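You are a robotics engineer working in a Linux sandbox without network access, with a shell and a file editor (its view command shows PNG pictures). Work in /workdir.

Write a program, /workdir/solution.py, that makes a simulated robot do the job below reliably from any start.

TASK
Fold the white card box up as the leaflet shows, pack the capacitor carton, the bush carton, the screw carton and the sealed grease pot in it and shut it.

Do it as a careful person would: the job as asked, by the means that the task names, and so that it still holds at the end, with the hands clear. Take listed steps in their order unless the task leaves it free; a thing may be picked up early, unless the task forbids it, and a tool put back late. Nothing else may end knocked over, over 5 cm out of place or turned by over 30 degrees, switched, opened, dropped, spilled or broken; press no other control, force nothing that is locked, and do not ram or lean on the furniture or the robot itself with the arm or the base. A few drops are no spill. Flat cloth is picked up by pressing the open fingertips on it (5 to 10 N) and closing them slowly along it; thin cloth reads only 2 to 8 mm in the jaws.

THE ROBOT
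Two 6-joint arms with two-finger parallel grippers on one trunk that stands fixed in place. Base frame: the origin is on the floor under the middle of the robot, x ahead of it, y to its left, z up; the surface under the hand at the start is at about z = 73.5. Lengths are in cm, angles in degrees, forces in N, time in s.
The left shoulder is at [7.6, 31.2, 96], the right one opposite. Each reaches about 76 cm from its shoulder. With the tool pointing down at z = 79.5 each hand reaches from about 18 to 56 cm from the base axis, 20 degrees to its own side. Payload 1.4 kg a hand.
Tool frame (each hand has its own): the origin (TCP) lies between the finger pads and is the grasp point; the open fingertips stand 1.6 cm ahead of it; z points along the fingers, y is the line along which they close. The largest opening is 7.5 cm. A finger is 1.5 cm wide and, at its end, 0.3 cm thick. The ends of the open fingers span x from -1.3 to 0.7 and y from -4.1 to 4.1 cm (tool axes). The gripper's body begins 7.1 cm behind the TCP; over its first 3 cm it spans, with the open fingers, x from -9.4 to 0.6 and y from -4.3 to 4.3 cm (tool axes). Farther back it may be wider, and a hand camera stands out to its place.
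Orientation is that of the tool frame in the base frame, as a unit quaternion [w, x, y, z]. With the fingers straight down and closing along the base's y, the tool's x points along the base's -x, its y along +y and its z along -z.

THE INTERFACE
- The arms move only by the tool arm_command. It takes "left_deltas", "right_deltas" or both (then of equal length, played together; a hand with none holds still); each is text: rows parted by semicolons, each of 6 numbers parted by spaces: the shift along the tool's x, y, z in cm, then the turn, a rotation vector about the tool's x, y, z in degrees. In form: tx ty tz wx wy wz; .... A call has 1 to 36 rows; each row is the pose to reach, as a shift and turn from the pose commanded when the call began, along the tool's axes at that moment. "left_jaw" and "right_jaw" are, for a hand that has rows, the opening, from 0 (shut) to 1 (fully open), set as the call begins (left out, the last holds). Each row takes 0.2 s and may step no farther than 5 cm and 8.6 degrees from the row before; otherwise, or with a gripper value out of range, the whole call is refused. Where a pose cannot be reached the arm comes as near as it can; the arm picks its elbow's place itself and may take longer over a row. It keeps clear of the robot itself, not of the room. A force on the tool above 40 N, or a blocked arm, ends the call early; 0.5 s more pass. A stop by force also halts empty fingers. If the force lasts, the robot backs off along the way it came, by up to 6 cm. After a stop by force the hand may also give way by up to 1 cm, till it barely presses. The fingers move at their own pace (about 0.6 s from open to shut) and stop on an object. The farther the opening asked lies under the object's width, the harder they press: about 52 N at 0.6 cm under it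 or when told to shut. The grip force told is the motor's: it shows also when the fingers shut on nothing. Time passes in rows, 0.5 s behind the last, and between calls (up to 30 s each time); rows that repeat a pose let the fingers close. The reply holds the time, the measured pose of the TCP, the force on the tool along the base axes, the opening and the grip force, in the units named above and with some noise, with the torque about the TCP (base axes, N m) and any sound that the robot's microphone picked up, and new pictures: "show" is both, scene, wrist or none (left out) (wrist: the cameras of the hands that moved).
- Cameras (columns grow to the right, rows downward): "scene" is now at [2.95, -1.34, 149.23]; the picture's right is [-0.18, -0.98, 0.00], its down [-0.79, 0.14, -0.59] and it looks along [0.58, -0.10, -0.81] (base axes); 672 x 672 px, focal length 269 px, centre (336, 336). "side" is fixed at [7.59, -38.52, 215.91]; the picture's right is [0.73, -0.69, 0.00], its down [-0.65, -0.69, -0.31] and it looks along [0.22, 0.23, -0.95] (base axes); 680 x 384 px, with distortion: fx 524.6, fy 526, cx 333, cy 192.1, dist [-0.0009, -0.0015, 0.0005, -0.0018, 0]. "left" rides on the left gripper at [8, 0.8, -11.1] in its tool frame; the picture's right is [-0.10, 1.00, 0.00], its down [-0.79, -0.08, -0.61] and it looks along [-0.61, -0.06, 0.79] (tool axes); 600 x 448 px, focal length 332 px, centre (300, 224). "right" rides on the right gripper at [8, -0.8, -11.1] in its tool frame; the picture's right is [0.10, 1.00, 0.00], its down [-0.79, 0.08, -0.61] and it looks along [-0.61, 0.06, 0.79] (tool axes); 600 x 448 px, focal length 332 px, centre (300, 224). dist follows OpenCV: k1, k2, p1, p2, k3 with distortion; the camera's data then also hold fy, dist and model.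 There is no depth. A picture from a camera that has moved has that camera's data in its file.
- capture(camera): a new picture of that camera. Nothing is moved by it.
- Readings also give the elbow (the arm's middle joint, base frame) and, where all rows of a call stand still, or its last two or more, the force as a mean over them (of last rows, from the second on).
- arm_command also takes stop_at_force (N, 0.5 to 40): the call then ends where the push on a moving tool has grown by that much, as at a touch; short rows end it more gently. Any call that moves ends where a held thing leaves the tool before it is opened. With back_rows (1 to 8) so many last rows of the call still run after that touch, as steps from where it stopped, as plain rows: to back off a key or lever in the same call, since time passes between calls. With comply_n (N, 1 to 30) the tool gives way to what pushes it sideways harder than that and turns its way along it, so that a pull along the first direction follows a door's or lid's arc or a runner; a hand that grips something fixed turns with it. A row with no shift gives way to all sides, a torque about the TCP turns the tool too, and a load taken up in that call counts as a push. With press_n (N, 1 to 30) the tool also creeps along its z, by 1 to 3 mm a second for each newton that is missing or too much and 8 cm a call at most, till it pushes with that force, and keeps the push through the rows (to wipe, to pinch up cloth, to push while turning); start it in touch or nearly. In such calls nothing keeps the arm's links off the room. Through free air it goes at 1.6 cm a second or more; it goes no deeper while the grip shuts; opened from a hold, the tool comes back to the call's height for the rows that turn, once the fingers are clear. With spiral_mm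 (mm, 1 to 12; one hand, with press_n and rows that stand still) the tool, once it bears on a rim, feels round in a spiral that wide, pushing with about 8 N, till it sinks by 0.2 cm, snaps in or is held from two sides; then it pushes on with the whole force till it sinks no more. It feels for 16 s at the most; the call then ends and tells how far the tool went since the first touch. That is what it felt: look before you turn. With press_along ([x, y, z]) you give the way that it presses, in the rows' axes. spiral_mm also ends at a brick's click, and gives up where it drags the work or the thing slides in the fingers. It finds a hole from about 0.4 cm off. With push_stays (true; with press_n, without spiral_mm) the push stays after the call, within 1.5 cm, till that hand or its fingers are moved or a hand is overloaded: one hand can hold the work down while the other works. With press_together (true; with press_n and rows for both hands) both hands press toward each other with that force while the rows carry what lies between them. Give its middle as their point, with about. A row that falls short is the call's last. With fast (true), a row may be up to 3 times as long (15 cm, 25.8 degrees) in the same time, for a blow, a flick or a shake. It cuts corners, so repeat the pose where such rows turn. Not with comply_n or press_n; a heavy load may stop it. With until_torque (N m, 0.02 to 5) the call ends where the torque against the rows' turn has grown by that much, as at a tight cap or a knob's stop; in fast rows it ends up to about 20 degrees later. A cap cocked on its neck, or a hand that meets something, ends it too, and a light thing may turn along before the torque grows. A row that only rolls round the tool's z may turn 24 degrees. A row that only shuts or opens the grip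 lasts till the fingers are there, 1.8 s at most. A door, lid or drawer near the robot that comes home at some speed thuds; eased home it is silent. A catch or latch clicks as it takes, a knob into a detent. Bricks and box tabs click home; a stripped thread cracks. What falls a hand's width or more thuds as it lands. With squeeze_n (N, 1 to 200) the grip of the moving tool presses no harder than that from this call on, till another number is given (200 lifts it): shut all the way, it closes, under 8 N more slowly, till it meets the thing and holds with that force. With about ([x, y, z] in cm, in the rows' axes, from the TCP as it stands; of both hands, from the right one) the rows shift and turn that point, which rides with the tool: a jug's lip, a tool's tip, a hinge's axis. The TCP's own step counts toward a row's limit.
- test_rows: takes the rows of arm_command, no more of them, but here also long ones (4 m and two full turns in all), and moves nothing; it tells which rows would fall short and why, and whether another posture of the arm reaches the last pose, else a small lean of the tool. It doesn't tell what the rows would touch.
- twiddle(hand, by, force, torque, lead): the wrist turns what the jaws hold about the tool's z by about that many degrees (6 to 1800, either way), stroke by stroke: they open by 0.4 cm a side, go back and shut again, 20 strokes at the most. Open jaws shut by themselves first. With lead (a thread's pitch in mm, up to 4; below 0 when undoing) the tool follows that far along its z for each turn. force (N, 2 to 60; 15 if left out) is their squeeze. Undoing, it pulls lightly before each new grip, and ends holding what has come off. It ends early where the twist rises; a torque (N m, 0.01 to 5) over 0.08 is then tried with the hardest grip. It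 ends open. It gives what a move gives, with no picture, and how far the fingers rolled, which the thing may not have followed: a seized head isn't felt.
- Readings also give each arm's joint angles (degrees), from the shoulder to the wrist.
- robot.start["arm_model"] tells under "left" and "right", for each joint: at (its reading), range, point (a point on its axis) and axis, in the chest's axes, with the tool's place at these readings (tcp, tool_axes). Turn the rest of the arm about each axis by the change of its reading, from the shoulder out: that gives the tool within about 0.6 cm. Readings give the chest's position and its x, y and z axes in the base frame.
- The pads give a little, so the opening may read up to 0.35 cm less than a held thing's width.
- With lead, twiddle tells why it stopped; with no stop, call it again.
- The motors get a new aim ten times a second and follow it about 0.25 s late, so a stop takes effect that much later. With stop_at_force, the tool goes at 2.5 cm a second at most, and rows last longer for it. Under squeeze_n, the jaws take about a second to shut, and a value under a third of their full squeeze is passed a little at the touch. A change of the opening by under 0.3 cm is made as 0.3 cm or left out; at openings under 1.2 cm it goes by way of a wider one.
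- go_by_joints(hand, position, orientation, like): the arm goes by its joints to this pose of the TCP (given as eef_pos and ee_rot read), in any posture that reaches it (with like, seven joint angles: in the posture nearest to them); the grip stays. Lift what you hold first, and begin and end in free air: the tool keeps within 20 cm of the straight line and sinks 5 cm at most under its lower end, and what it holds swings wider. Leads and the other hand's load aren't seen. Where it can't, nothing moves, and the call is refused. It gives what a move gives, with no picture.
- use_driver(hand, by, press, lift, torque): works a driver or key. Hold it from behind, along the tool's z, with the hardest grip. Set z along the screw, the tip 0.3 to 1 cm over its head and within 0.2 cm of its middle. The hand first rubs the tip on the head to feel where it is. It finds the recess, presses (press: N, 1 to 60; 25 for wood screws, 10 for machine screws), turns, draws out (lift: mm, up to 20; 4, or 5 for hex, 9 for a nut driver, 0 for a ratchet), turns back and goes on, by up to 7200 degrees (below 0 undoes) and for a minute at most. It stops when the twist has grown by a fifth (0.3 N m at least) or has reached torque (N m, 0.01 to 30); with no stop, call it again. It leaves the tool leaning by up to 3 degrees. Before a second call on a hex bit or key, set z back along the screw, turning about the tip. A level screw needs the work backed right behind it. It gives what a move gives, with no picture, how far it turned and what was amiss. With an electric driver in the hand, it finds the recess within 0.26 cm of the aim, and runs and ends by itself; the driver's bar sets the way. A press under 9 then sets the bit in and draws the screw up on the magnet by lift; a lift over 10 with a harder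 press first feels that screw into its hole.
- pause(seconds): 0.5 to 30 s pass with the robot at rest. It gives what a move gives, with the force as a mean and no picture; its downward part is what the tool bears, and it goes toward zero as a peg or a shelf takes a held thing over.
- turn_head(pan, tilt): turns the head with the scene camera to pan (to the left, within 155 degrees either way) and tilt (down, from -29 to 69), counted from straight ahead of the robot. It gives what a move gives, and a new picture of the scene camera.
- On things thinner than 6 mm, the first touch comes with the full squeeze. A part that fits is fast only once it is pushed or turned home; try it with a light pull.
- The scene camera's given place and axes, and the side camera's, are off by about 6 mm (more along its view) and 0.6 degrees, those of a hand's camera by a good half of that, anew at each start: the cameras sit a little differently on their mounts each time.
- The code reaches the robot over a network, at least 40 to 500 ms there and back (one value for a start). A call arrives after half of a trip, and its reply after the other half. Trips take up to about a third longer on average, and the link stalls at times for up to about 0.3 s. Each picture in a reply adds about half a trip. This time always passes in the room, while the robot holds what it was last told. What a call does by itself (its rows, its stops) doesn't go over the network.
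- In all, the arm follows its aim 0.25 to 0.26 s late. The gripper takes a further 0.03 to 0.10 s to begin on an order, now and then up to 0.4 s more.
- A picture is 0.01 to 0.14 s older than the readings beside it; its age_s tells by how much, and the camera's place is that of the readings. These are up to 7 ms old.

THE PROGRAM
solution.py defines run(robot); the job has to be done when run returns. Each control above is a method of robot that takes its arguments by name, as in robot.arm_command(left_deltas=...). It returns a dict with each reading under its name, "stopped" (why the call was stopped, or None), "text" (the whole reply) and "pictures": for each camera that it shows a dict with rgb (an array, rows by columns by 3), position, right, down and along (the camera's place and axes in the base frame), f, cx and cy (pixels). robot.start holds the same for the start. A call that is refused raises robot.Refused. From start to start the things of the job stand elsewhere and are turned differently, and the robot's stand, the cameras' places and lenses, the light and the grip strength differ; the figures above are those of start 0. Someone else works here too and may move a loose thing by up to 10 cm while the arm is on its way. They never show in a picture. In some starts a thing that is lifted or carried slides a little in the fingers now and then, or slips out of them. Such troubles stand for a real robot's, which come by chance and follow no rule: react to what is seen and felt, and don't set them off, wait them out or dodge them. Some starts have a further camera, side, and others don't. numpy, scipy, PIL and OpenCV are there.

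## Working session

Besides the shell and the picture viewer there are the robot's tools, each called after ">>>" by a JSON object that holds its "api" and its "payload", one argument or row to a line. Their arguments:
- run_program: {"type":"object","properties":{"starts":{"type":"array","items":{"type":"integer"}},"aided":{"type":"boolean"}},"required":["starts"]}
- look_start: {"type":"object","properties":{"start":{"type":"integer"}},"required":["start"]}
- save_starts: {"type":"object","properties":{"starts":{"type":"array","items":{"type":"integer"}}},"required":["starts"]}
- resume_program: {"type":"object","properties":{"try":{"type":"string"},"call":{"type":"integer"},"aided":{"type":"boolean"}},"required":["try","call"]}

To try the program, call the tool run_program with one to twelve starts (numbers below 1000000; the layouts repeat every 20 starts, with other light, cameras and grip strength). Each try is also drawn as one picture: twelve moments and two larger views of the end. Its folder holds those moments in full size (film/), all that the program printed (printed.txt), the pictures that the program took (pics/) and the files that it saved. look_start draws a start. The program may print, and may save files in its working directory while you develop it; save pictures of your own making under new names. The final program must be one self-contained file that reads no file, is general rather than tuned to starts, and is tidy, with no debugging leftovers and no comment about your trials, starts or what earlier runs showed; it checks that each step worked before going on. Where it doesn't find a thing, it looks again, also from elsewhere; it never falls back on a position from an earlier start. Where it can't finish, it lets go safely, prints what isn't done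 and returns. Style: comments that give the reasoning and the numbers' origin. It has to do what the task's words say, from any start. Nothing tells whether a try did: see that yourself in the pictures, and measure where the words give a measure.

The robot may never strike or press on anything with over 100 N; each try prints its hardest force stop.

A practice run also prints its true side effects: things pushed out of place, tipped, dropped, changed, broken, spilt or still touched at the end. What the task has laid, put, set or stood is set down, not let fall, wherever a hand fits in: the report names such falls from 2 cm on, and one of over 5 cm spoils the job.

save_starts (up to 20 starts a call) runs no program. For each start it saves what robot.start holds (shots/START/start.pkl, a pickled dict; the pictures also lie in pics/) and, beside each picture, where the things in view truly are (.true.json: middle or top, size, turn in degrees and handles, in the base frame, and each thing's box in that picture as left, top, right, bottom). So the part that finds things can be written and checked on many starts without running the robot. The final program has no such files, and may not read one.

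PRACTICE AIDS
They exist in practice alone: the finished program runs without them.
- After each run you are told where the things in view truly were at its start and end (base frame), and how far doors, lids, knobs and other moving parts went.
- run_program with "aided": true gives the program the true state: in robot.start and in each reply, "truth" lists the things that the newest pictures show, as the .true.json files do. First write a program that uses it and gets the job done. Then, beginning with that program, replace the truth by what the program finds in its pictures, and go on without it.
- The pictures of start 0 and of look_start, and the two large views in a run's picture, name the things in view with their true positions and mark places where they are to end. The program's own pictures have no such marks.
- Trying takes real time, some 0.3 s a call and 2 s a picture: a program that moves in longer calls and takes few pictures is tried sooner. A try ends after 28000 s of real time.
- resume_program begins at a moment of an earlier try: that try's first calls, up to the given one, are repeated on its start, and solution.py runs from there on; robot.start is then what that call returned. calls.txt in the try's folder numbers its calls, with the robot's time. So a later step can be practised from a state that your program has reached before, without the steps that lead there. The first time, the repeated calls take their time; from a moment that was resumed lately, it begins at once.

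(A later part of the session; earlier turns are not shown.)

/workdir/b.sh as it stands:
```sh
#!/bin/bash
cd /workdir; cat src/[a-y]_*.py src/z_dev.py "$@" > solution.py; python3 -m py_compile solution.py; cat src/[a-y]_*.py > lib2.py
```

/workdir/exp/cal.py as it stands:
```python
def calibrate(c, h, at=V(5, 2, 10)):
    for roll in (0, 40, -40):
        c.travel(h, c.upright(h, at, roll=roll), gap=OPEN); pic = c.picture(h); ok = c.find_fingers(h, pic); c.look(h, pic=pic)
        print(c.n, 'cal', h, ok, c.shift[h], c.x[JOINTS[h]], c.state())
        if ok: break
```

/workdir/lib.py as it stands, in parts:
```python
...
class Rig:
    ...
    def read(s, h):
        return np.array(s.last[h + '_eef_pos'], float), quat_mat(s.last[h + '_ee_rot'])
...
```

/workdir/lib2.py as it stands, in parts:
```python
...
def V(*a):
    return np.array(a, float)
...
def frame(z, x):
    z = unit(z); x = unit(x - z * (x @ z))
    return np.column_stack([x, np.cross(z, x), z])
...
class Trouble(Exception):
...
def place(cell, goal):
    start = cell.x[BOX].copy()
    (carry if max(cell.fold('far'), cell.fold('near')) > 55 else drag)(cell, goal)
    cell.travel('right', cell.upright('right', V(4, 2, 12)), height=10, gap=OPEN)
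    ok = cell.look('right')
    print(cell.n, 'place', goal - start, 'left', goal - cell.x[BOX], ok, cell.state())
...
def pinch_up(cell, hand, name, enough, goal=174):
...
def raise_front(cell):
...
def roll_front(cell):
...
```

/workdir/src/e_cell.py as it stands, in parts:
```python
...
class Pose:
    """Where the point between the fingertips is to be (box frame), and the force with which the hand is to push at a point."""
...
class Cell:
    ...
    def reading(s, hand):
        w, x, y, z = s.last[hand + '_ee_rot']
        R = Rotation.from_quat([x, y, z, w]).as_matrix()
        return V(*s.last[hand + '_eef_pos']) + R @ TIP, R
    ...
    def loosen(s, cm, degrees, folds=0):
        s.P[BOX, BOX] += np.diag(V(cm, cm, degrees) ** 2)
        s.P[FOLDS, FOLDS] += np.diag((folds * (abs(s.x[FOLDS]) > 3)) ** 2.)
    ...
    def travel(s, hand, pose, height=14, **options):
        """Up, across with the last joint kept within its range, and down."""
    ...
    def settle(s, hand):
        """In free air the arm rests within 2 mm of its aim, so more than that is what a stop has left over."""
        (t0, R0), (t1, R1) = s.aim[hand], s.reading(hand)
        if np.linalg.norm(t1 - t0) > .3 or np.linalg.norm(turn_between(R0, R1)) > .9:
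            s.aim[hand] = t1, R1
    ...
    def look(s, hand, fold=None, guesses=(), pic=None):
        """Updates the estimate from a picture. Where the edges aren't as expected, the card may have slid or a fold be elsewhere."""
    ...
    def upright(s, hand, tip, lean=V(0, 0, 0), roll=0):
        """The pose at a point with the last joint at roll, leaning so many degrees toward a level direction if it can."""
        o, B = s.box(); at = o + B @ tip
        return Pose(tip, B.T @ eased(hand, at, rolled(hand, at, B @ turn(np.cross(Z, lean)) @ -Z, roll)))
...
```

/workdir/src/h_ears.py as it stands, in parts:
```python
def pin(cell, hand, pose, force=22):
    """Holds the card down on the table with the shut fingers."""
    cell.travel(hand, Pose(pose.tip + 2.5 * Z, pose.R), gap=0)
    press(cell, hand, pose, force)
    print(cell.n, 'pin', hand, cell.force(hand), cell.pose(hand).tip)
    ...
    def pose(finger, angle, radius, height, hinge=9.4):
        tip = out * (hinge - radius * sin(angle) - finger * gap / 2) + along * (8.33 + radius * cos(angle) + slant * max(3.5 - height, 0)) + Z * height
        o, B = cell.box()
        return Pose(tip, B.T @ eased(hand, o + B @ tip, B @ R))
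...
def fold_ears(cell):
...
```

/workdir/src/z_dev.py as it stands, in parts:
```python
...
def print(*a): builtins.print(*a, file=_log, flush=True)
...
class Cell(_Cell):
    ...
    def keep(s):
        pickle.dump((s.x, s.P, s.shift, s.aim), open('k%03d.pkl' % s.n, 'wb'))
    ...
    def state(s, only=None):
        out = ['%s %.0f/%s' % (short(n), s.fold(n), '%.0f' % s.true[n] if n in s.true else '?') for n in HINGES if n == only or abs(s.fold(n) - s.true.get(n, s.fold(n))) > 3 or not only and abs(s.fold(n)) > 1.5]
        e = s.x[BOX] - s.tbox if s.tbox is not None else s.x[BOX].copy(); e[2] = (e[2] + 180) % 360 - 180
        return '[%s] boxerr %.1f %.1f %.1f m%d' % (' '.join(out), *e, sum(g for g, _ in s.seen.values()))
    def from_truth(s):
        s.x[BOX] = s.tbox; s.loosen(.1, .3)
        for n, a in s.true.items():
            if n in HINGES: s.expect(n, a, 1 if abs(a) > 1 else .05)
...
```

```bash
cd /workdir; cat src/e_cell.py
```

```text
HINGES = NAMES[1:]
BOX, FOLDS = slice(0, 3), slice(3, 3 + len(HINGES))
JOINTS = {h: slice(FOLDS.stop + 9 * i, FOLDS.stop + 9 * i + 6) for i, h in enumerate(HANDS)}
MOUNT = {h: slice(JOINTS[h].stop, JOINTS[h].stop + 3) for h in HANDS}
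OPEN = 7.5
CORNER = V(.7, 0, 1.3) - TIP
class Pose:
    """Where the point between the fingertips is to be (box frame), and the force with which the hand is to push at a point."""
    def __init__(s, tip, R, push=V(0, 0, 0), at=None):
        s.tip, s.R, s.push, s.at = tip, R, push, tip if at is None else at
class Cell:
    def __init__(s, robot):
        s.robot, s.last = robot, robot.start
        s.aim = {h: s.reading(h) for h in HANDS}
        s.x = np.zeros(MOUNT['right'].stop)
        spread = np.full(len(s.x), .05)
        for h in HANDS:
            spread[JOINTS[h]], spread[MOUNT[h]] = (.7, .7, 1, 2, 2, 2.5), .35
        s.P = np.diag(spread ** 2)
        s.shift = {h: np.zeros(3) for h in HANDS}
        s.seen = {}
    def call(s, name, **arguments):
        reply = getattr(s.robot, name)(**arguments)
        if 'left_eef_pos' in reply:
            s.last = reply
        return reply
    def reading(s, hand):
        w, x, y, z = s.last[hand + '_ee_rot']
        R = Rotation.from_quat([x, y, z, w]).as_matrix()
        return V(*s.last[hand + '_eef_pos']) + R @ TIP, R
    def box(s, x=None):
        x = s.x if x is None else x
        return V(x[0], x[1], TABLE), rot(Z, x[2])
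    def fold(s, name):
        return s.x[FOLDS][HINGES.index(name)]
    def spread(s, name):
        return np.sqrt(np.diag(s.P)[FOLDS][HINGES.index(name)])
    def expect(s, name, angle, spread):
        i = FOLDS.start + HINGES.index(name)
        s.x[i], s.P[i], s.P[:, i] = angle, 0, 0
        s.P[i, i] = spread ** 2
    def loosen(s, cm, degrees, folds=0):
        s.P[BOX, BOX] += np.diag(V(cm, cm, degrees) ** 2)
        s.P[FOLDS, FOLDS] += np.diag((folds * (abs(s.x[FOLDS]) > 3)) ** 2.)
    def pose(s, hand):
        """The hand's true pose in the box frame."""
        tip, R = s.reading(hand); o, B = s.box()
        tip, R = bent(arm(hand, tip, R), tip, R, s.x[JOINTS[hand]])
        return Pose(B.T @ (tip - o), B.T @ R)
    def gap(s, hand):
        return s.last[hand + '_opening']
    def force(s, hand):
        return s.box()[1].T @ V(*s.last[hand + '_ft_force'])
    def world(s, pose):
        o, B = s.box()
        return o + B @ pose.tip, B @ pose.R
    def command(s, hand, pose):
        """What the readings have to be asked for, so that the hand stands at the pose and pushes as it says."""
        o, B = s.box(); tip, R = s.world(pose)
        chain = arm(hand, tip, R)
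        give = np.degrees(torques(chain, B @ pose.push, o + B @ pose.at) / STIFFNESS)
        return bent(chain, tip, R, give - s.x[JOINTS[hand]])
    def margin(s, hand, pose):
        return min(margin(hand, *s.world(pose)), margin(hand, *s.command(hand, pose)))
    def drive(s, hand, targets, step=3.0, swing=7.0, gap=None, **options):
        """Straight moves through targets given as readings. Tells whether the hand went all the way."""
        rows = []; tip, R = s.aim[hand]
        for to_tip, to_R in targets:
            w = turn_between(R, to_R)
            n = int(max(np.linalg.norm(to_tip - tip) / step, np.linalg.norm(w) / swing)) + 1
            rows += [(tip + (to_tip - tip) * i / n, R @ turn(w * i / n)) for i in range(1, n + 1)]
            tip, R = to_tip, to_R
        if gap is not None:
            options[hand + '_jaw'] = float(np.clip(gap / OPEN, 0, 1))
        for first in range(0, len(rows), 36):
            tip, R = s.aim[hand]; part = rows[first:first + 36]
            options[hand + '_deltas'] = '; '.join(
                ' '.join('%.3f' % v for v in (*(R.T @ (t - Q @ TIP - tip) + TIP), *turn_between(R, Q))) for t, Q in part)
            reply = s.call('arm_command', **options)
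            s.aim[hand] = part[-1]
            if reply['stopped'] or 'out of reach' in reply['text']:
                if reply['stopped'] or np.linalg.norm(s.reading(hand)[0] - s.aim[hand][0]) > 4:
                    s.aim[hand] = s.reading(hand)
                return False
        return True
    def move(s, hand, *poses, **options):
        return s.drive(hand, [s.command(hand, p) for p in poses], **options)
    def follow(s, hand, pose, push, gap=None, rows=2, load=1, **options):
        """One step against a springy load. The wrist gives by about 1 cm for 2.5 N, so the hand's lag tells the push for the next step."""
        s.move(hand, *[Pose(pose.tip, pose.R, push)] * rows, gap=gap, step=1, **options)
        return np.clip(push + 2 * load * (pose.tip - s.pose(hand).tip), -14, 14)
    def travel(s, hand, pose, height=14, **options):
        """Up, across with the last joint kept within its range, and down."""
        (t0, R0), (t1, R1) = s.aim[hand], s.command(hand, pose)
        a, b = (V(t[0], t[1], max(t[2], TABLE + height)) for t in (t0, t1))
        roll0, roll1 = (arm(hand, t, R)[0][5] for t, R in (s.reading(hand), (t1, R1)))
        way = [(a, R0)]
        steps = int(max(np.linalg.norm(b - a) / 10, abs(roll1 - roll0) / 30)) + 1
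        for f in np.arange(1, steps) / steps:
            t = a + (b - a) * f
            way.append((t, rolled(hand, t, unit(R0[:, 2] * (1 - f) + R1[:, 2] * f), roll0 + (roll1 - roll0) * f)))
        done = s.drive(hand, [(t, eased(hand, t, R)) for t, R in way + [(b, R1)]] + [(t1, R1)], **options)
        s.settle(hand)
        return done
    def picture(s, camera):
        return Picture(s.call('capture', camera=camera)['pictures'][camera])
    def settle(s, hand):
        """In free air the arm rests within 2 mm of its aim, so more than that is what a stop has left over."""
        (t0, R0), (t1, R1) = s.aim[hand], s.reading(hand)
        if np.linalg.norm(t1 - t0) > .3 or np.linalg.norm(turn_between(R0, R1)) > .9:
            s.aim[hand] = t1, R1
    def hide_fingers(s, hand, pic):
        tip, R = s.reading(hand); lens, axes = R.T @ (pic.pos - tip) + s.shift[hand], R.T @ pic.axes
        solids = [[(x, side * (s.gap(hand) / 2 + y), z) for z, flare, thick in pair for x in (flare, .7) for y in (0, thick)]
                  for side in (-1, 1) for pair in zip(FINGER, FINGER[1:])]
        for solid in solids + [[(x, y, z) for x in (-9.4, .7) for y in (-6, 6) for z in (-6.8, -12)]]:
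            pic.hide((np.array(solid) - TIP - lens) @ axes)
    def match(s, hand, pic, pressing=False):
        """Fits the card's edges in a picture of the hand's camera, starting from the present estimate."""
        tip, R = s.reading(hand); chain = arm(hand, tip, R)
        lens, axes = R.T @ (pic.pos - tip) + s.shift[hand], R.T @ pic.axes
        L = np.linalg.cholesky(s.P + 1e-9 * np.eye(len(s.x)))
        play = V(.3, 1, 1, 1.5, 1.5, 1) if pressing else V(.15, .15, .2, .3, .3, .3)
        def scene(z):
            x = s.x + L @ z[6:]; o, B = s.box(x)
            t, Q = bent(chain, tip, R, x[JOINTS[hand]] + play * z[:6])
            return B.T @ (t + Q @ lens - o), B.T @ Q @ turn(x[MOUNT[hand]]) @ axes, dict(zip(HINGES, x[FOLDS]))
        z, C, seen = fit(pic, scene, 6 + len(s.x))
        good, due = np.sum(list(seen.values()), 0)
        return dict(x=s.x + L @ z[6:], P=L @ C[6:, 6:] @ L.T, seen=seen, good=good, share=good / max(due, 55), view=scene(z))
    def look(s, hand, fold=None, guesses=(), pic=None):
        """Updates the estimate from a picture. Where the edges aren't as expected, the card may have slid or a fold be elsewhere."""
        s.settle(hand)
        pic = pic or s.picture(hand)
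        s.hide_fingers(hand, pic)
        shows = lambda m: fold is None or m['seen'][fold][0] >= max(8, .45 * m['seen'][fold][1])
        best = s.match(hand, pic); kept = s.x.copy(), s.P.copy()
        s.loosen(2.5, 6, 5)
        for guess in (None, None, *guesses):
            if best['share'] > .75 and shows(best):
                break
            if guess is not None:
                s.expect(fold, guess, 10)
            other = s.match(hand, pic)
            if other['good'] + 30 * shows(other) > 1.05 * best['good'] + 30 * shows(best):
                best = other
        found = best['share'] > .55
        s.x, s.P = (best['x'], best['P']) if found else kept
        s.seen = best['seen']; s.debug(pic, best['view'])
        return found and shows(best) and (fold is None or s.spread(fold) < 3.5)
    def upright(s, hand, tip, lean=V(0, 0, 0), roll=0):
        """The pose at a point with the last joint at roll, leaning so many degrees toward a level direction if it can."""
        o, B = s.box(); at = o + B @ tip
        return Pose(tip, B.T @ eased(hand, at, rolled(hand, at, B @ turn(np.cross(Z, lean)) @ -Z, roll)))
    def measure(s, hand, fold, expected, guesses=range(0, 101, 20)):
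        """Measures a fold after work on it: from where the hand is and, if that isn't clear, from two more places."""
        s.expect(fold, expected, 10); s.loosen(.5, 1.5)
        for roll in (None, 0, 50):
            if roll is not None:
                R, t = panel_poses(dict(zip(HINGES, s.x[FOLDS])))[fold]
                middle = R @ V(*PANELS[fold]['outline'].mean(0), 0) + t
                s.travel(hand, s.upright(hand, middle * (.8, 1, 0) + Z * 10, roll=roll), height=10, gap=OPEN)
                s.expect(fold, s.fold(fold), 10)
            if s.look(hand, fold, guesses):
                return True
        return False
    def debug(s, *a):
        pass
    def find_fingers(s, hand, pic):
        """Corrects the camera's place on the hand by where it sees the open fingertips."""
        tip, R = s.reading(hand); lens, axes = R.T @ (pic.pos - tip), R.T @ pic.axes
        corners = [CORNER + Y * side * (s.gap(hand) / 2 + .08) for side in (-1, 1)]
        pixels = [find_tip(pic, pic.pixels((c - lens) @ axes)) for c in corners]
        if any(p is None for p in pixels):
            return False
        rays = [unit(axes @ V(*((p - pic.c) / pic.f), 1)) for p in pixels]
        across = [np.eye(3) - np.outer(r, r) for r in rays]
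        shift = np.linalg.solve(sum(across) + .005 * np.eye(3), sum(A @ (c - lens) for A, c in zip(across, corners)))
        if np.linalg.norm(shift) > 1.5:
            return False
        s.shift[hand] = shift
        return True
```

```bash
cd /workdir; cat src/f_place.py src/g_pinch.py
```

```text
def press(cell, hand, pose, force):
    """Lowers the fingertips on the card. The height is known to 2 mm only, so the sink is set by the force that is read."""
    cell.move(hand, Pose(pose.tip, pose.R, -Z * 4), Pose(pose.tip, pose.R, -Z * (force - 5)), step=.6)
    for _ in range(4):
        error = force - cell.force(hand)[2]
        if abs(error) < 4:
            break
        pose = Pose(pose.tip - Z * np.clip(error * .03, -.4, .4), pose.R)
        cell.move(hand, Pose(pose.tip, pose.R, -Z * (force - 5)))
    return pose
def drag(cell, goal, hand='right'):
    """Slides the flat card under the fingertips, without turning it."""
    pose = cell.upright(hand, Z * T)
    cell.travel(hand, Pose(pose.tip + 2 * Z, pose.R), height=10, gap=0)
    pose = press(cell, hand, pose, 14)
    start, at = cell.x[BOX].copy(), cell.pose(hand).tip
    way = cell.box()[1].T @ V(*(goal - start)[:2], 0); push = unit(way) * 3
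    for f in np.r_[np.linspace(0, 1, int(np.linalg.norm(way) / 4) + 2)[1:], 1, 1]:
        tip = V(*(at + f * way)[:2], pose.tip[2])
        push = cell.follow(hand, Pose(tip, pose.R), V(*push[:2], -9), load=.6)
        pose = Pose(tip - Z * np.clip((14 - cell.force(hand)[2]) * .02, -.3, .3), pose.R)
        print(cell.n, 'drag', push, cell.pose(hand).tip - at, cell.force(hand))
        if f == 1 and np.linalg.norm((cell.pose(hand).tip - at - way)[:2]) < .6:
            break
    end = cell.pose(hand).tip
    cell.move(hand, Pose(V(*end[:2], pose.tip[2]), pose.R, -Z * 6), Pose(end + 3 * Z, pose.R), step=1)
    cell.x[:2] += (cell.box()[1] @ (end - at))[:2]
    cell.loosen(1, 4)
def wall_grip(cell, hand, wall, height=0):
    """The poses in which a hand can take a standing side wall by the middle of its edge, the fingertips 3.2 cm from its crease."""
    crease, out, _ = CREASES[wall]; axis = np.cross(out, Z); angle = cell.fold(wall)
    up = rot(axis, angle) @ out
    return [Pose(crease - Z * T / 2 + up * (3.2 + height), frame(-up + slant * axis, side * axis)) for side in (1, -1) for slant in (0, -.3, .3)]
def carry(cell, goal, hand='right'):
    """Takes a standing side wall and slides the card by it."""
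    start = cell.x[BOX].copy(); error = goal - start; error[2] = (error[2] + 180) % 360 - 180
    def room(option):
        rooms = []
        for cell.x[BOX] in (start + error, start):
            rooms.append(cell.margin(hand, wall_grip(cell, hand, option[0])[option[1]]))
        return min(*rooms, 15) - 3 * (option[1] % 3 > 0)
    wall, k = max([(w, k) for w in ('far', 'near') if cell.fold(w) > 55 for k in range(6)], key=room)
    cell.travel(hand, wall_grip(cell, hand, wall, 4.5)[k], height=9, gap=4, squeeze_n=20)
    cell.loosen(.2, .5); cell.look(hand)
    start = cell.x[BOX].copy(); error = goal - start; error[2] = (error[2] + 180) % 360 - 180
    grip = wall_grip(cell, hand, wall)[k]
    cell.move(hand, grip, step=1.5)
    cell.move(hand, *[grip] * 4, gap=0)
    print(cell.n, 'carry', wall, k, cell.gap(hand), cell.force(hand))
    way = []
    for f, lift in ((0, .5), (.5, .5), (1, .5), (1, 0)):
        cell.x[BOX] = start + f * error
        way.append(cell.command(hand, Pose(grip.tip + Z * lift, grip.R)))
    cell.drive(hand, way, step=1.5, swing=4)
    cell.move(hand, *[grip] * 4, wall_grip(cell, hand, wall, 4.5)[k], gap=3, step=1.5)
    cell.loosen(.5, 1.5); cell.expect(wall, cell.fold(wall), 3)
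def place(cell, goal):
    start = cell.x[BOX].copy()
    (carry if max(cell.fold('far'), cell.fold('near')) > 55 else drag)(cell, goal)
    cell.travel('right', cell.upright('right', V(4, 2, 12)), height=10, gap=OPEN)
    ok = cell.look('right')
    print(cell.n, 'place', goal - start, 'left', goal - cell.x[BOX], ok, cell.state())
LEAN, PRESS = 36, 22
def spring_back(peak):
    return max(0, .6 * (peak - 15))
class Pinch:
    def __init__(s, cell, hand, name):
        s.cell, s.hand, s.name = cell, hand, name
        s.crease, s.out, s.length = CREASES[name]
        s.axis = np.cross(s.out, Z)
        s.inside, s.sink = 2, 0
        options = []
        for side in (1, -1):
            for slant in range(-20, 31, 5):
                s.R = frame(-Z - side * np.tan(np.radians(slant)) * s.axis, side * s.axis)
                room = min(cell.margin(hand, s.pose(lean, gap, PRESS)) for lean, gap in ((0, OPEN), (LEAN, 6), (LEAN, 2)))
                options.append((min(room, 20) - .3 * abs(slant - 10), side, slant, s.R))
        best = max(options, key=lambda o: o[0]); s.R = best[3]
    def pose(s, lean, gap, press=0, height=0):
        at = s.crease - s.out * (s.inside + .3) + Z * (height - s.sink * press / PRESS); Q = rot(s.axis, lean)
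        return Pose(at + Q @ s.out * (gap / 2 + .3), Q @ s.R, -press * (Z + .25 * s.out), at)
    def tilt(s, pose):
        y = pose.R[:, 1]
        return np.degrees(np.arcsin(y[2] * np.sign(y @ s.out)))
    def move(s, *poses, **options):
        return s.cell.move(s.hand, *poses, **options)
    def share(s):
        """0 with all of the load on the inner finger, 1 with all on the outer one"""
        c, h = s.cell, s.hand
        torque = c.box()[1].T @ V(*c.last[h + '_wrist_torque']) @ s.axis
        return .5 + 100 * torque / max(c.force(h)[2], 8) / c.gap(h)
    def press(s, lean, gap):
        s.sink = 0
        s.move(*[s.pose(lean, gap, 0, 1.5)] * 2, gap=gap)
        s.move(s.pose(lean, gap, 5), s.pose(lean, gap, PRESS), step=.6)
        for _ in range(4):
            error = 27 - s.cell.force(s.hand)[2]
            if abs(error) < 3:
                break
            s.sink += np.clip(error * .03, -.4, .4)
            s.move(s.pose(lean, gap, PRESS))
        s.say('down a=%.1f sink %.2f' % (s.inside, s.sink))
    def release(s, lean, peak):
        gaps = np.linspace(s.cell.gap(s.hand), OPEN, 4)
        way = [s.pose(lean, g, 8) for g in gaps] + [s.pose(lean, OPEN, 0, 3.5), s.pose(0, OPEN, 0, 7)]
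        if not 25 < spring_back(peak) < 60:
            way.append(Pose(s.crease - 8 * s.out + 7 * Z, s.R))
        s.move(*way, gap=OPEN)
    def first_stroke(s, squeeze, lean=LEAN):
        c, h = s.cell, s.hand
        s.inside = 1.0; gap = min(s.inside + s.length + .7, OPEN); level = 0
        s.press(level, gap)
        for _ in range(5):
            if s.share() > .35:
                break
            level -= .9
            s.move(s.pose(level, gap, PRESS))
        s.say('level %.1f' % level)
        s.inside -= .4; gap -= .7
        s.move(*[s.pose(level, gap, PRESS)] * 4, gap=gap - 1.3, squeeze_n=squeeze); s.say('shut')
        gap = c.gap(h)
        s.move(s.pose(level + lean / 2, gap - .1, PRESS), s.pose(level + lean + 2, gap - .4, PRESS), swing=5); s.say('lean')
        s.release(lean, lean)
        return lean
    def path(s, angle, rise):
        """lean and gap with the panel at that angle and its edge so far up the outer finger"""
        if angle >= 90 + LEAN:
            return LEAN, (s.inside * sin(angle) + T / 2 * (1 + cos(angle))) / sin(angle - LEAN)
        d = V(s.inside + s.length * cos(angle) + T / 2 * sin(angle), s.length * sin(angle) - T / 2 * (1 + cos(angle)))
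        reach = np.linalg.norm(d)
        return np.degrees(np.arctan2(d[1], d[0]) - np.arcsin(min(1, rise / reach))), np.sqrt(max(reach ** 2 - rise ** 2, 0))
    def stroke(s, goal):
        c, h, L = s.cell, s.hand, s.length
        start = c.fold(s.name)
        s.inside = min(OPEN - (.8 if start < 50 else 1.1) - L * cos(start), L + .5)
        rise = min(L * sin(start) - T, L - s.inside * sin(LEAN))
        end = start
        while end < goal and s.path(end + 2, rise)[0] < LEAN + 1.5 and (end < 130 or s.inside > L - 1):
            end += 2
        lean, gap = s.path(start, rise)
        s.press(0, OPEN)
        s.move(*[s.pose(lean, gap, PRESS)] * 3, gap=gap - .5, squeeze_n=15); s.say('shut rise %.1f' % rise)
        angles = np.r_[np.linspace(start, min(end, 126), int((min(end, 126) - start) / 25) + 2), np.arange(end, 128, -8)[::-1]]
        for a, b in zip(angles, angles[1:]):
            way = [s.path(t, rise) for t in np.linspace(a, b, 4)[1:]]
            lean, gap = way[-1]
            if b > 128:
                s.sink += np.clip((27 - c.force(h)[2]) * .025, -.2, .25)
            for _ in range(2):
                done = s.move(*[s.pose(l, g, PRESS) for l, g in way], gap=gap - (.5 if b < 110 else .3), squeeze_n=15 if b < 110 else 25)
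                if done or 'left the tool' not in (c.last['stopped'] or ''):
                    break
                way = way[-1:] * 3
            if not done:
                end = b
                break
        s.release(lean, end)
        return end
    def say(s, t, v=None):
        c, h = s.cell, s.hand
        def d(p):
            y = p.R[:, 1] * np.sign(p.R[:, 1] @ s.out); q = p.tip - y * c.gap(h) / 2 - s.crease
            return '%.1f z%.1f th%.0f' % (-q @ s.out, q[2], s.tilt(p))
        f = c.force(h)
        if v: print(c.n, t, c.state())
        elif VERBOSE: print(c.n, t, '|', d(c.pose(h)), '| F %.0f %.0f sh %.1f' % (f @ s.out, f[2], s.share()), 'g', c.gap(h), round(c.last[h + '_gripper_force']))
def pinch_up(cell, hand, name, enough, goal=174):
    pinch = Pinch(cell, hand, name)
    squeeze = 20
    for stroke in range(11):
        angle = cell.fold(name)
        if angle >= enough:
            return
        cell.travel(hand, pinch.pose(0, OPEN, 0, 7), height=7, gap=OPEN)
        if stroke == 0:
            cell.loosen(.3, 1); cell.look(hand)
        if angle < 7:
            peak = pinch.first_stroke(squeeze); squeeze = min(squeeze + 4, 28)
        else:
            peak = pinch.stroke(goal)
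        expected = max(angle, spring_back(peak))
        if name == 'inner':
            expected = max(angle, expected - 6); cell.expect('top', 2, 2); cell.expect('front', 0, 1)
        cell.measure(hand, name, expected)
    raise Trouble('the %s panel does not stay up' % name)
```

```bash
cd /workdir; cat src/h_ears.py src/i_front.py src/z_dev.py; cat exp/cal.py exp/p4.py; cat r.sh log.sh
```

```text
def pin(cell, hand, pose, force=22):
    """Holds the card down on the table with the shut fingers."""
    cell.travel(hand, Pose(pose.tip + 2.5 * Z, pose.R), gap=0)
    press(cell, hand, pose, force)
    print(cell.n, 'pin', hand, cell.force(hand), cell.pose(hand).tip)
def unpin(cell, hand, pose):
    cell.move(hand, Pose(pose.tip, pose.R, -Z * 4), Pose(pose.tip + Z * 2, pose.R), step=.8)
def fold_ear(cell, hand, wall, end):
    name = wall + ' ' + end
    out, along = CREASES[wall][1], (-Y if end == 'front' else Y)
    gap, slant = 6, (.36 if end == 'front' else 0)
    R = frame(-Z + slant * along, -along)
    def pose(finger, angle, radius, height, hinge=9.4):
        tip = out * (hinge - radius * sin(angle) - finger * gap / 2) + along * (8.33 + radius * cos(angle) + slant * max(3.5 - height, 0)) + Z * height
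        o, B = cell.box()
        return Pose(tip, B.T @ eased(hand, o + B @ tip, B @ R))
    cell.travel(hand, pose(1, -38, 5.4, 7.5), height=8, gap=gap, squeeze_n=15)
    cell.loosen(.2, .5); cell.look(hand)
    if cell.fold(name) < 45:
        peak = 132 if end == 'front' else 105
        cell.move(hand, pose(1, -38, 5.4, 1.1), *[pose(1, a, 4.6 - a / 200, 1.1) for a in np.linspace(0, peak, 10)], step=1.5)
        cell.picture(hand); print(cell.n, 'swept', cell.force(hand), cell.state(name))
        cell.move(hand, pose(1, 90, 4.4, 1.5), pose(1, 50, 4.6, 2), pose(1, 40, 4.8, 7.5))
    if end == 'back':
        last = pose(-1, 135, 4, 2.6, 9.15)
        cell.move(hand, pose(-1, 18, 4.6, 7.5, 9.7), *[pose(-1, a, 4.2, 2.6, 9.7) for a in range(18, 110, 18)], last, step=2)
        cell.move(hand, *[last] * 5, gap=1.1)
        cell.move(hand, *[last] * 4, pose(-1, 135, 4, 5.5, 9.15), pose(-1, 100, 3, 8, 9.15), gap=gap)
    cell.expect(wall, cell.fold(wall), 4); cell.expect(name, 70 if end == 'front' else 88, 8)
def fold_ears(cell):
    pins = [(Pose(V(2, -7.2, T), frame(-Z + .5 * Y, X)), [('near', 'back'), ('far', 'back')]),
            (Pose(V(-6.5, -17.8, T), frame(-Z + .5 * Y, X)), [('near', 'front')]),
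            (Pose(V(6.5, -17.8, T), frame(-Z + .3 * Y - .1 * X, -Y)), [('far', 'front')])]
    for pose, ears in pins:
        cell.travel('right', cell.upright('right', V(0, 14, 10)), height=10)
        pin(cell, 'left', pose)
        for wall, end in ears:
            fold_ear(cell, 'right', wall, end)
        cell.travel('right', cell.upright('right', V(0, 14, 10)), height=10)
        unpin(cell, 'left', pose)
    cell.travel('left', cell.upright('left', V(5, -38, 16)))
    for wall in ('near', 'far'):
        for end in ('back', 'front'):
            cell.measure('right', wall + ' ' + end, cell.fold(wall + ' ' + end))
def strip(front, top, inner, along=5.19):
    """The point so far down the inner wall, on its outer face, with the three folds at these angles."""
    point = V(0, -8.65, T / 2)
    for length, angle in ((5.32, front), (.67, front + top), (along, front + top + inner)):
        point = point + length * V(0, -cos(angle), sin(angle))
    return point - T / 2 * V(0, sin(angle), cos(angle))
def leaning(lead, lean, gap=0):
    """The leading finger's tip at a point, the hand leaning outward."""
    return Pose(lead + X - V(0, cos(lean), sin(lean)) * gap / 2, rot(X, lean) @ frame(-Z - .5 * X, X))
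def say(cell, t, hand='left'):
    cell.picture(hand); p = cell.pose(hand); y = p.R[:, 1] * np.sign(p.R[1, 1])
    print(cell.n, t, 'lead', (p.tip + y * cell.gap(hand) / 2)[1:], 'trail', (p.tip - y * cell.gap(hand) / 2)[1:], cell.force(hand).round(), round(cell.last['left_gripper_force']),
          ' '.join('%s %.0f' % (short(n), cell.true[n]) for n in ('front', 'top', 'inner', 'near', 'far', 'near front', 'far front')))
    cell.keep()
def raise_front(cell):
    hand = 'left'
    def holding(front, slope, along=2.2):
        return leaning(strip(front, 3, slope - front - 3, along) + T / 2 * V(0, sin(slope), cos(slope)), 90 - slope)
    cell.travel(hand, holding(0, cell.fold('inner'), 8), gap=2.4, squeeze_n=30)
    cell.loosen(.2, .5); cell.look(hand); say(cell, 'hover')
    hook = cell.fold('inner')
    cell.move(hand, holding(0, hook, 6.5), holding(0, hook), step=1.5)
    cell.move(hand, *[holding(0, hook)] * 5, gap=0); say(cell, 'grasp')
    push = V(0, 0, 3)
    for front in (12, 24, 36, 48, 58, 66, 73, 73):
        pose = holding(front, min(hook + front, 88))
        push = cell.follow(hand, pose, push)
        if front in (24, 48, 73): say(cell, '%d %s %.0f' % (front, push.round(), cell.margin(hand, pose)))
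    cell.move(hand, holding(58, 88), *[holding(36, 85)] * 3, step=1); say(cell, 'back')
    cell.move(hand, *[holding(36, 85)] * 3, holding(36, 85, 8), gap=3); cell.settle(hand); say(cell, 'let go')
def roll_front(cell):
    hand = 'left'; push = V(0, 1, 0)
    def go(pose, gap=None, tries=3, **options):
        nonlocal push
        for _ in range(tries):
            push = cell.follow(hand, pose, push, gap, **options)
            if np.linalg.norm((cell.pose(hand).tip - pose.tip)[1:]) < .25:
                break
    cell.move(hand, leaning(V(0, -18, 11), 30, 5), *[leaning(V(0, -17, 7), 40, 5)] * 2, gap=5, squeeze_n=30); say(cell, 'open')
    for state in ((38, 4, 54), (52, 6, 62), (64, 7, 67), (76, 7, 71)):
        go(leaning(strip(*state, 4.1), 40, 5), tries=2)
    say(cell, '%s %s' % (state, push.round()))
    for front, top, hook, lean, clear in ((81, 9, 88, 33, .2), (83, 11, 100, 25, .3), (84, 13, 112, 18, .3), (85, 16, 124, 12, .2), (86, 24, 137, 7, 0), (88, 42, 158, 2, 0)):
        lead = strip(front, top, hook - top, 4.1)
        gap = ((lead[1] + 8.65) * sin(front) + (lead[2] - T / 2) * cos(front) + T / 2) / sin(front + lean) + clear
        go(leaning(lead, lean, gap), gap); say(cell, '%d %d gap %.1f %s' % (front, hook, gap, push.round()))
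        if cell.force(hand)[2] > 24: return
    last = leaning(V(0, -8.37, 2.2), 0)
    go(last, 0, rows=4, squeeze_n=45); say(cell, 'shut')
    cell.move(hand, last, last, gap=0, squeeze_n=22); say(cell, 'light')
    for z in (2, 1.7, 1.4, 1.1):
        p = leaning(V(0, -8.37, z), 0); cell.move(hand, *[Pose(p.tip, p.R, -Z * 18)] * 2); say(cell, 'down')
        if cell.force(hand)[2] > 30: break
    p = cell.pose(hand); cell.move(hand, p, p, gap=0, squeeze_n=14); say(cell, 'rest')
    ridge = Pose(V(-6.5, -8.2, 6), frame(-Z - .3 * Y + .15 * X, -Y))
    cell.move('right', Pose(V(3.3, 1.5, 2), cell.pose('right').R), step=1)
    cell.travel('right', Pose(ridge.tip + V(0, 1, 2.5), ridge.R), height=9); say(cell, 'over')
    cell.move('right', Pose(ridge.tip + Z, ridge.R), Pose(ridge.tip, ridge.R, -4 * Z), step=.6)
    for force in (12, 18, 24, 30):
        cell.move('right', *[Pose(ridge.tip - Z * force / 60, ridge.R, -Z * force)] * 2); print(cell.pose('right').tip, cell.force('right')); say(cell, 'press')
        if cell.force('right')[2] > 30: break
    cell.move('right', Pose(ridge.tip + 3 * Z, ridge.R)); say(cell, 'off')
    cell.move(hand, p, p, p, gap=3); say(cell, 'open')
import pickle, builtins, os
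np.set_printoptions(precision=2, suppress=True, linewidth=200)
_log = open('log.txt', 'w')
def print(*a): builtins.print(*a, file=_log, flush=True)
TRUE = {'left side': 'far', 'right side': 'near', 'left front ear': 'far front', 'left back ear': 'far back', 'right front ear': 'near front', 'right back ear': 'near back',
        'front wall': 'front', 'wall top': 'top', 'inner wall': 'inner', 'back wall': 'back', 'lid': 'lid', 'left lid wing': 'far wing', 'right lid wing': 'near wing'}
short = lambda n: ''.join(w[0] for w in n.split()) if ' ' in n else n
_Cell = Cell
class Cell(_Cell):
    def __init__(s, robot):
        _Cell.__init__(s, robot); s.n = 0; s.true = {}; s.tbox = None; s.things = {}; s.note(robot.start); s.rec = []
    def note(s, o):
        t = o.get('truth')
        if isinstance(t, dict): t = t.get('things', t)
        for x in t or []:
            n = x['name'].replace('white card box', '').strip(); s.things[n] = x
            if n == '': s.tbox = V(*x['centre'][:2], x['yaw'])
            if 'now' in x: s.true[TRUE.get(n, 'flap' if 'flap' in n else n)] = x['now']
        if 'inner' in [TRUE.get(x['name'].replace('white card box', '').strip()) for x in t or []]: s.true['inner'] += s.true.get('top', 0)
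    def call(s, name, **a):
        o = _Cell.call(s, name, **a); s.n += 1; s.note(o)
        extra = [l[:150] for l in o['text'].split('\n') if any(k in l for k in ('reach', 'sound', 'heard', 'click', 'thud'))]
        if extra or o.get('stopped'): print('   !', s.n, (o.get('stopped') or '')[:90], extra)
        if 'passed its limit' in (o.get('stopped') or '') and 'stop_at_force' not in a:
            s.stops = getattr(s, 'stops', 0) + 1
            if s.stops > getattr(s, 'allow', 1): raise SystemExit
        return o
    def debug(s, pic, scene):
        im = pic.rgb.copy(); im[..., 2][pic.free == 0] = 110; f = find_edges(pic, *scene, 4)
        if f is not None:
            for p, e in zip(f[2], abs(f[4]).min(1)): cv2.circle(im, tuple(int(v) for v in np.round(p)), 1, (0, 255, 0) if e < 1.5 else (255, 0, 0), -1)
        cv2.putText(im, str(s.n), (5, 440), 0, .8, (0, 255, 255), 2)
        cv2.imwrite('v%03d.jpg' % s.n, im[..., ::-1])
    def look(s, hand, fold=None, guesses=(), pic=None):
        pic = pic or s.picture(hand)
        pickle.dump(dict(hand=hand, fold=fold, guesses=guesses, x=s.x, P=s.P, shift=s.shift, true=s.true, tbox=s.tbox, last={k: v for k, v in s.last.items() if k not in ('pictures', 'truth')},
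                         pic=dict(rgb=cv2.imencode('.png', pic.rgb)[1], f=pic.f, cx=pic.c[0] + .5, cy=pic.c[1] + .5, position=pic.pos, right=pic.axes[:, 0], down=pic.axes[:, 1], along=pic.axes[:, 2])), open('s%03d.pkl' % s.n, 'wb'))
        p = _Cell.look(s, hand, fold, guesses, pic); s.keep()
        return p
    def measure(s, hand, fold, *a, **k):
        n = s.n; ok = _Cell.measure(s, hand, fold, *a, **k)
        print(s.n, fold, 'ok' if ok else 'UNSURE', '+%d' % (s.n - n), s.seen[fold], '%.1f' % s.spread(fold), s.state(fold))
        return ok
    def keep(s):
        pickle.dump((s.x, s.P, s.shift, s.aim), open('k%03d.pkl' % s.n, 'wb'))
    def load(s):
        s.x, s.P, s.shift, s.aim = pickle.loads(KEPT); s.n = RESUME
    def state(s, only=None):
        out = ['%s %.0f/%s' % (short(n), s.fold(n), '%.0f' % s.true[n] if n in s.true else '?') for n in HINGES if n == only or abs(s.fold(n) - s.true.get(n, s.fold(n))) > 3 or not only and abs(s.fold(n)) > 1.5]
        e = s.x[BOX] - s.tbox if s.tbox is not None else s.x[BOX].copy(); e[2] = (e[2] + 180) % 360 - 180
        return '[%s] boxerr %.1f %.1f %.1f m%d' % (' '.join(out), *e, sum(g for g, _ in s.seen.values()))
    def from_truth(s):
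        s.x[BOX] = s.tbox; s.loosen(.1, .3)
        for n, a in s.true.items():
            if n in HINGES: s.expect(n, a, 1 if abs(a) > 1 else .05)
VERBOSE = False
def calibrate(c, h, at=V(5, 2, 10)):
    for roll in (0, 40, -40):
        c.travel(h, c.upright(h, at, roll=roll), gap=OPEN); pic = c.picture(h); ok = c.find_fingers(h, pic); c.look(h, pic=pic)
        print(c.n, 'cal', h, ok, c.shift[h], c.x[JOINTS[h]], c.state())
        if ok: break
def run(robot):
    c = Cell(robot); c.from_truth(); c.allow = 3; c.x[2] %= 360
    calibrate(c, 'right')
    place(c, V(42.5, -20, c.x[2]))
    pinch_up(c, 'right', 'far', 82, 162)
    place(c, V(44, -18, 165))
    pinch_up(c, 'right', 'near', 82, 162)
    place(c, V(42, -20, 180)); c.keep()
    c.travel('right', c.upright('right', V(0, 25, 12)))
    calibrate(c, 'left', V(3, -6, 10))
    fold_ears(c); print(c.state())
    pinch_up(c, 'right', 'inner', 46, 120)
    c.travel('right', c.upright('right', V(0, 4, 10))); c.loosen(.3, 1); c.look('right')
    pin(c, 'right', Pose(V(3.3, 1.5, T), frame(-Z - .42 * Y, X))); c.keep()
    raise_front(c)
    roll_front(c)
#!/bin/bash
# r.sh <run prefix> <call> files... : build a solution that resumes with the estimate kept at that call
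cd /workdir; D=$(ls -d runs/$1*); N=$2; shift; shift
python3 - <<P
import pickle
open('tmp/kept.py','w').write('KEPT = %r\nRESUME = $N\n' % open('$D/k%03d.pkl' % $N,'rb').read())
P
./b.sh tmp/kept.py "$@"
#!/bin/bash
# log.sh [run prefix]
if [ -n "$1" ]; then D=$(ls -d /workdir/runs/$1* | head -1); else D=$(/workdir/last.sh); fi
sed -E 's/ [a-z]+=-?0\b//g; s/ boxerr/ e/; s/; the commanded pose.*//; s/stopped in //' $D/log.txt | sed -E "s/hand out of reach, approached as far as the arm can/OOR/; s/the arm would //" | cut -c1-${W:-190} | awk "/^   !/{n++; if(n>3) next; print; next} {n=0; print}"
```

View /workdir/start0/pics/000_scene.png

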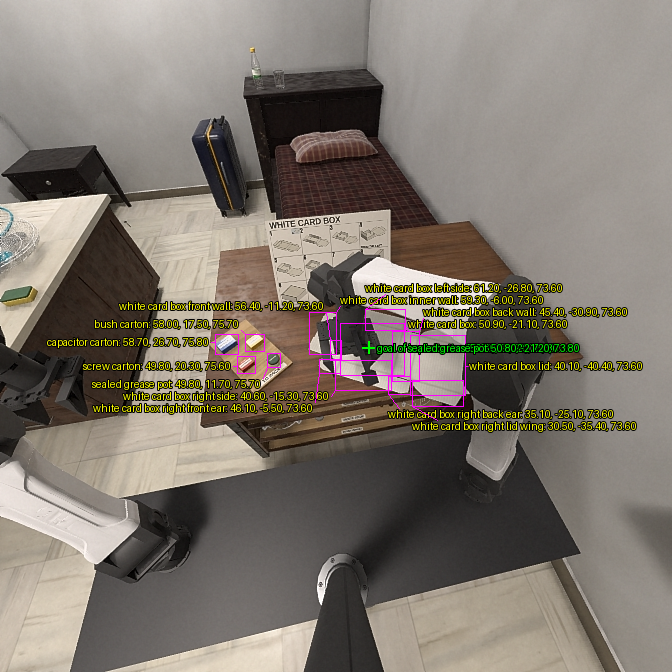

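```bash
cd /workdir; python3 - <<'E'
import re
p='src/h_ears.py'; s=open(p).read()
s=s.replace("gap, slant = 6, (.36 if end == 'front' else 0)","gap, slant, first = (4, .36, -24) if end == 'front' else (6, 0, -38)")
s=s.replace("pose(1, -38, 5.4, 7.5)","pose(1, first, 5.4, 7.5)").replace("pose(1, -38, 5.4, 1.1)","pose(1, first, 5.4, 1.1)")
s=s.replace("peak = 132 if end","peak = 118 if end")
s=s.replace("""            (Pose(V(-6.5, -17.8, T), frame(-Z + .5 * Y, X)), [('near', 'front')]),
            (Pose(V(6.5, -17.8, T), frame(-Z + .3 * Y - .1 * X, -Y)), [('far', 'front')])]""","""            (Pose(V(3, -18, T), frame(-Z + .9 * Y, X)), [('near', 'front'), ('far', 'front')])]""")
s=s.replace("pin(cell, 'left', pose)\n        for","pin(cell, 'left', pose, 20)\n        for")
open(p,'w').write(s)
p='src/e_cell.py'; s=open(p).read()
s=s.replace("""        s.settle(hand)
        return done
""","""        s.settle(hand)
        if not done and np.linalg.norm(s.reading(hand)[0] - t1) > 1.5:
            raise Trouble('the %s hand cannot get to where it is needed' % hand)
""")
open(p,'w').write(s)
E
cat > exp/p4.py <<'E'
def run(robot):
    c = Cell(robot); c.from_truth(); c.allow = 3; c.x[2] %= 360
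    calibrate(c, 'right')
    place(c, V(42.5, -20, c.x[2]))
    c.travel('right', c.upright('right', V(0, 25, 12)))
    calibrate(c, 'left', V(3, -6, 10))
    c.travel('left', c.upright('left', V(5, -38, 16)))
    pinch_up(c, 'right', 'far', 82, 162)
    place(c, V(44, -18, 165))
    pinch_up(c, 'right', 'near', 82, 162)
    place(c, V(42, -20, 180)); c.keep()
    fold_ears(c); print(c.state())
    pinch_up(c, 'right', 'inner', 46, 120)
    c.travel('right', c.upright('right', V(0, 4, 10))); c.loosen(.3, 1); c.look('right')
    pin(c, 'right', Pose(V(3.3, 1.5, T), frame(-Z - .42 * Y, X))); c.keep()
    raise_front(c)
    roll_front(c)
E
./b.sh exp/cal.py exp/p4.py
```

```text
(no output)
```

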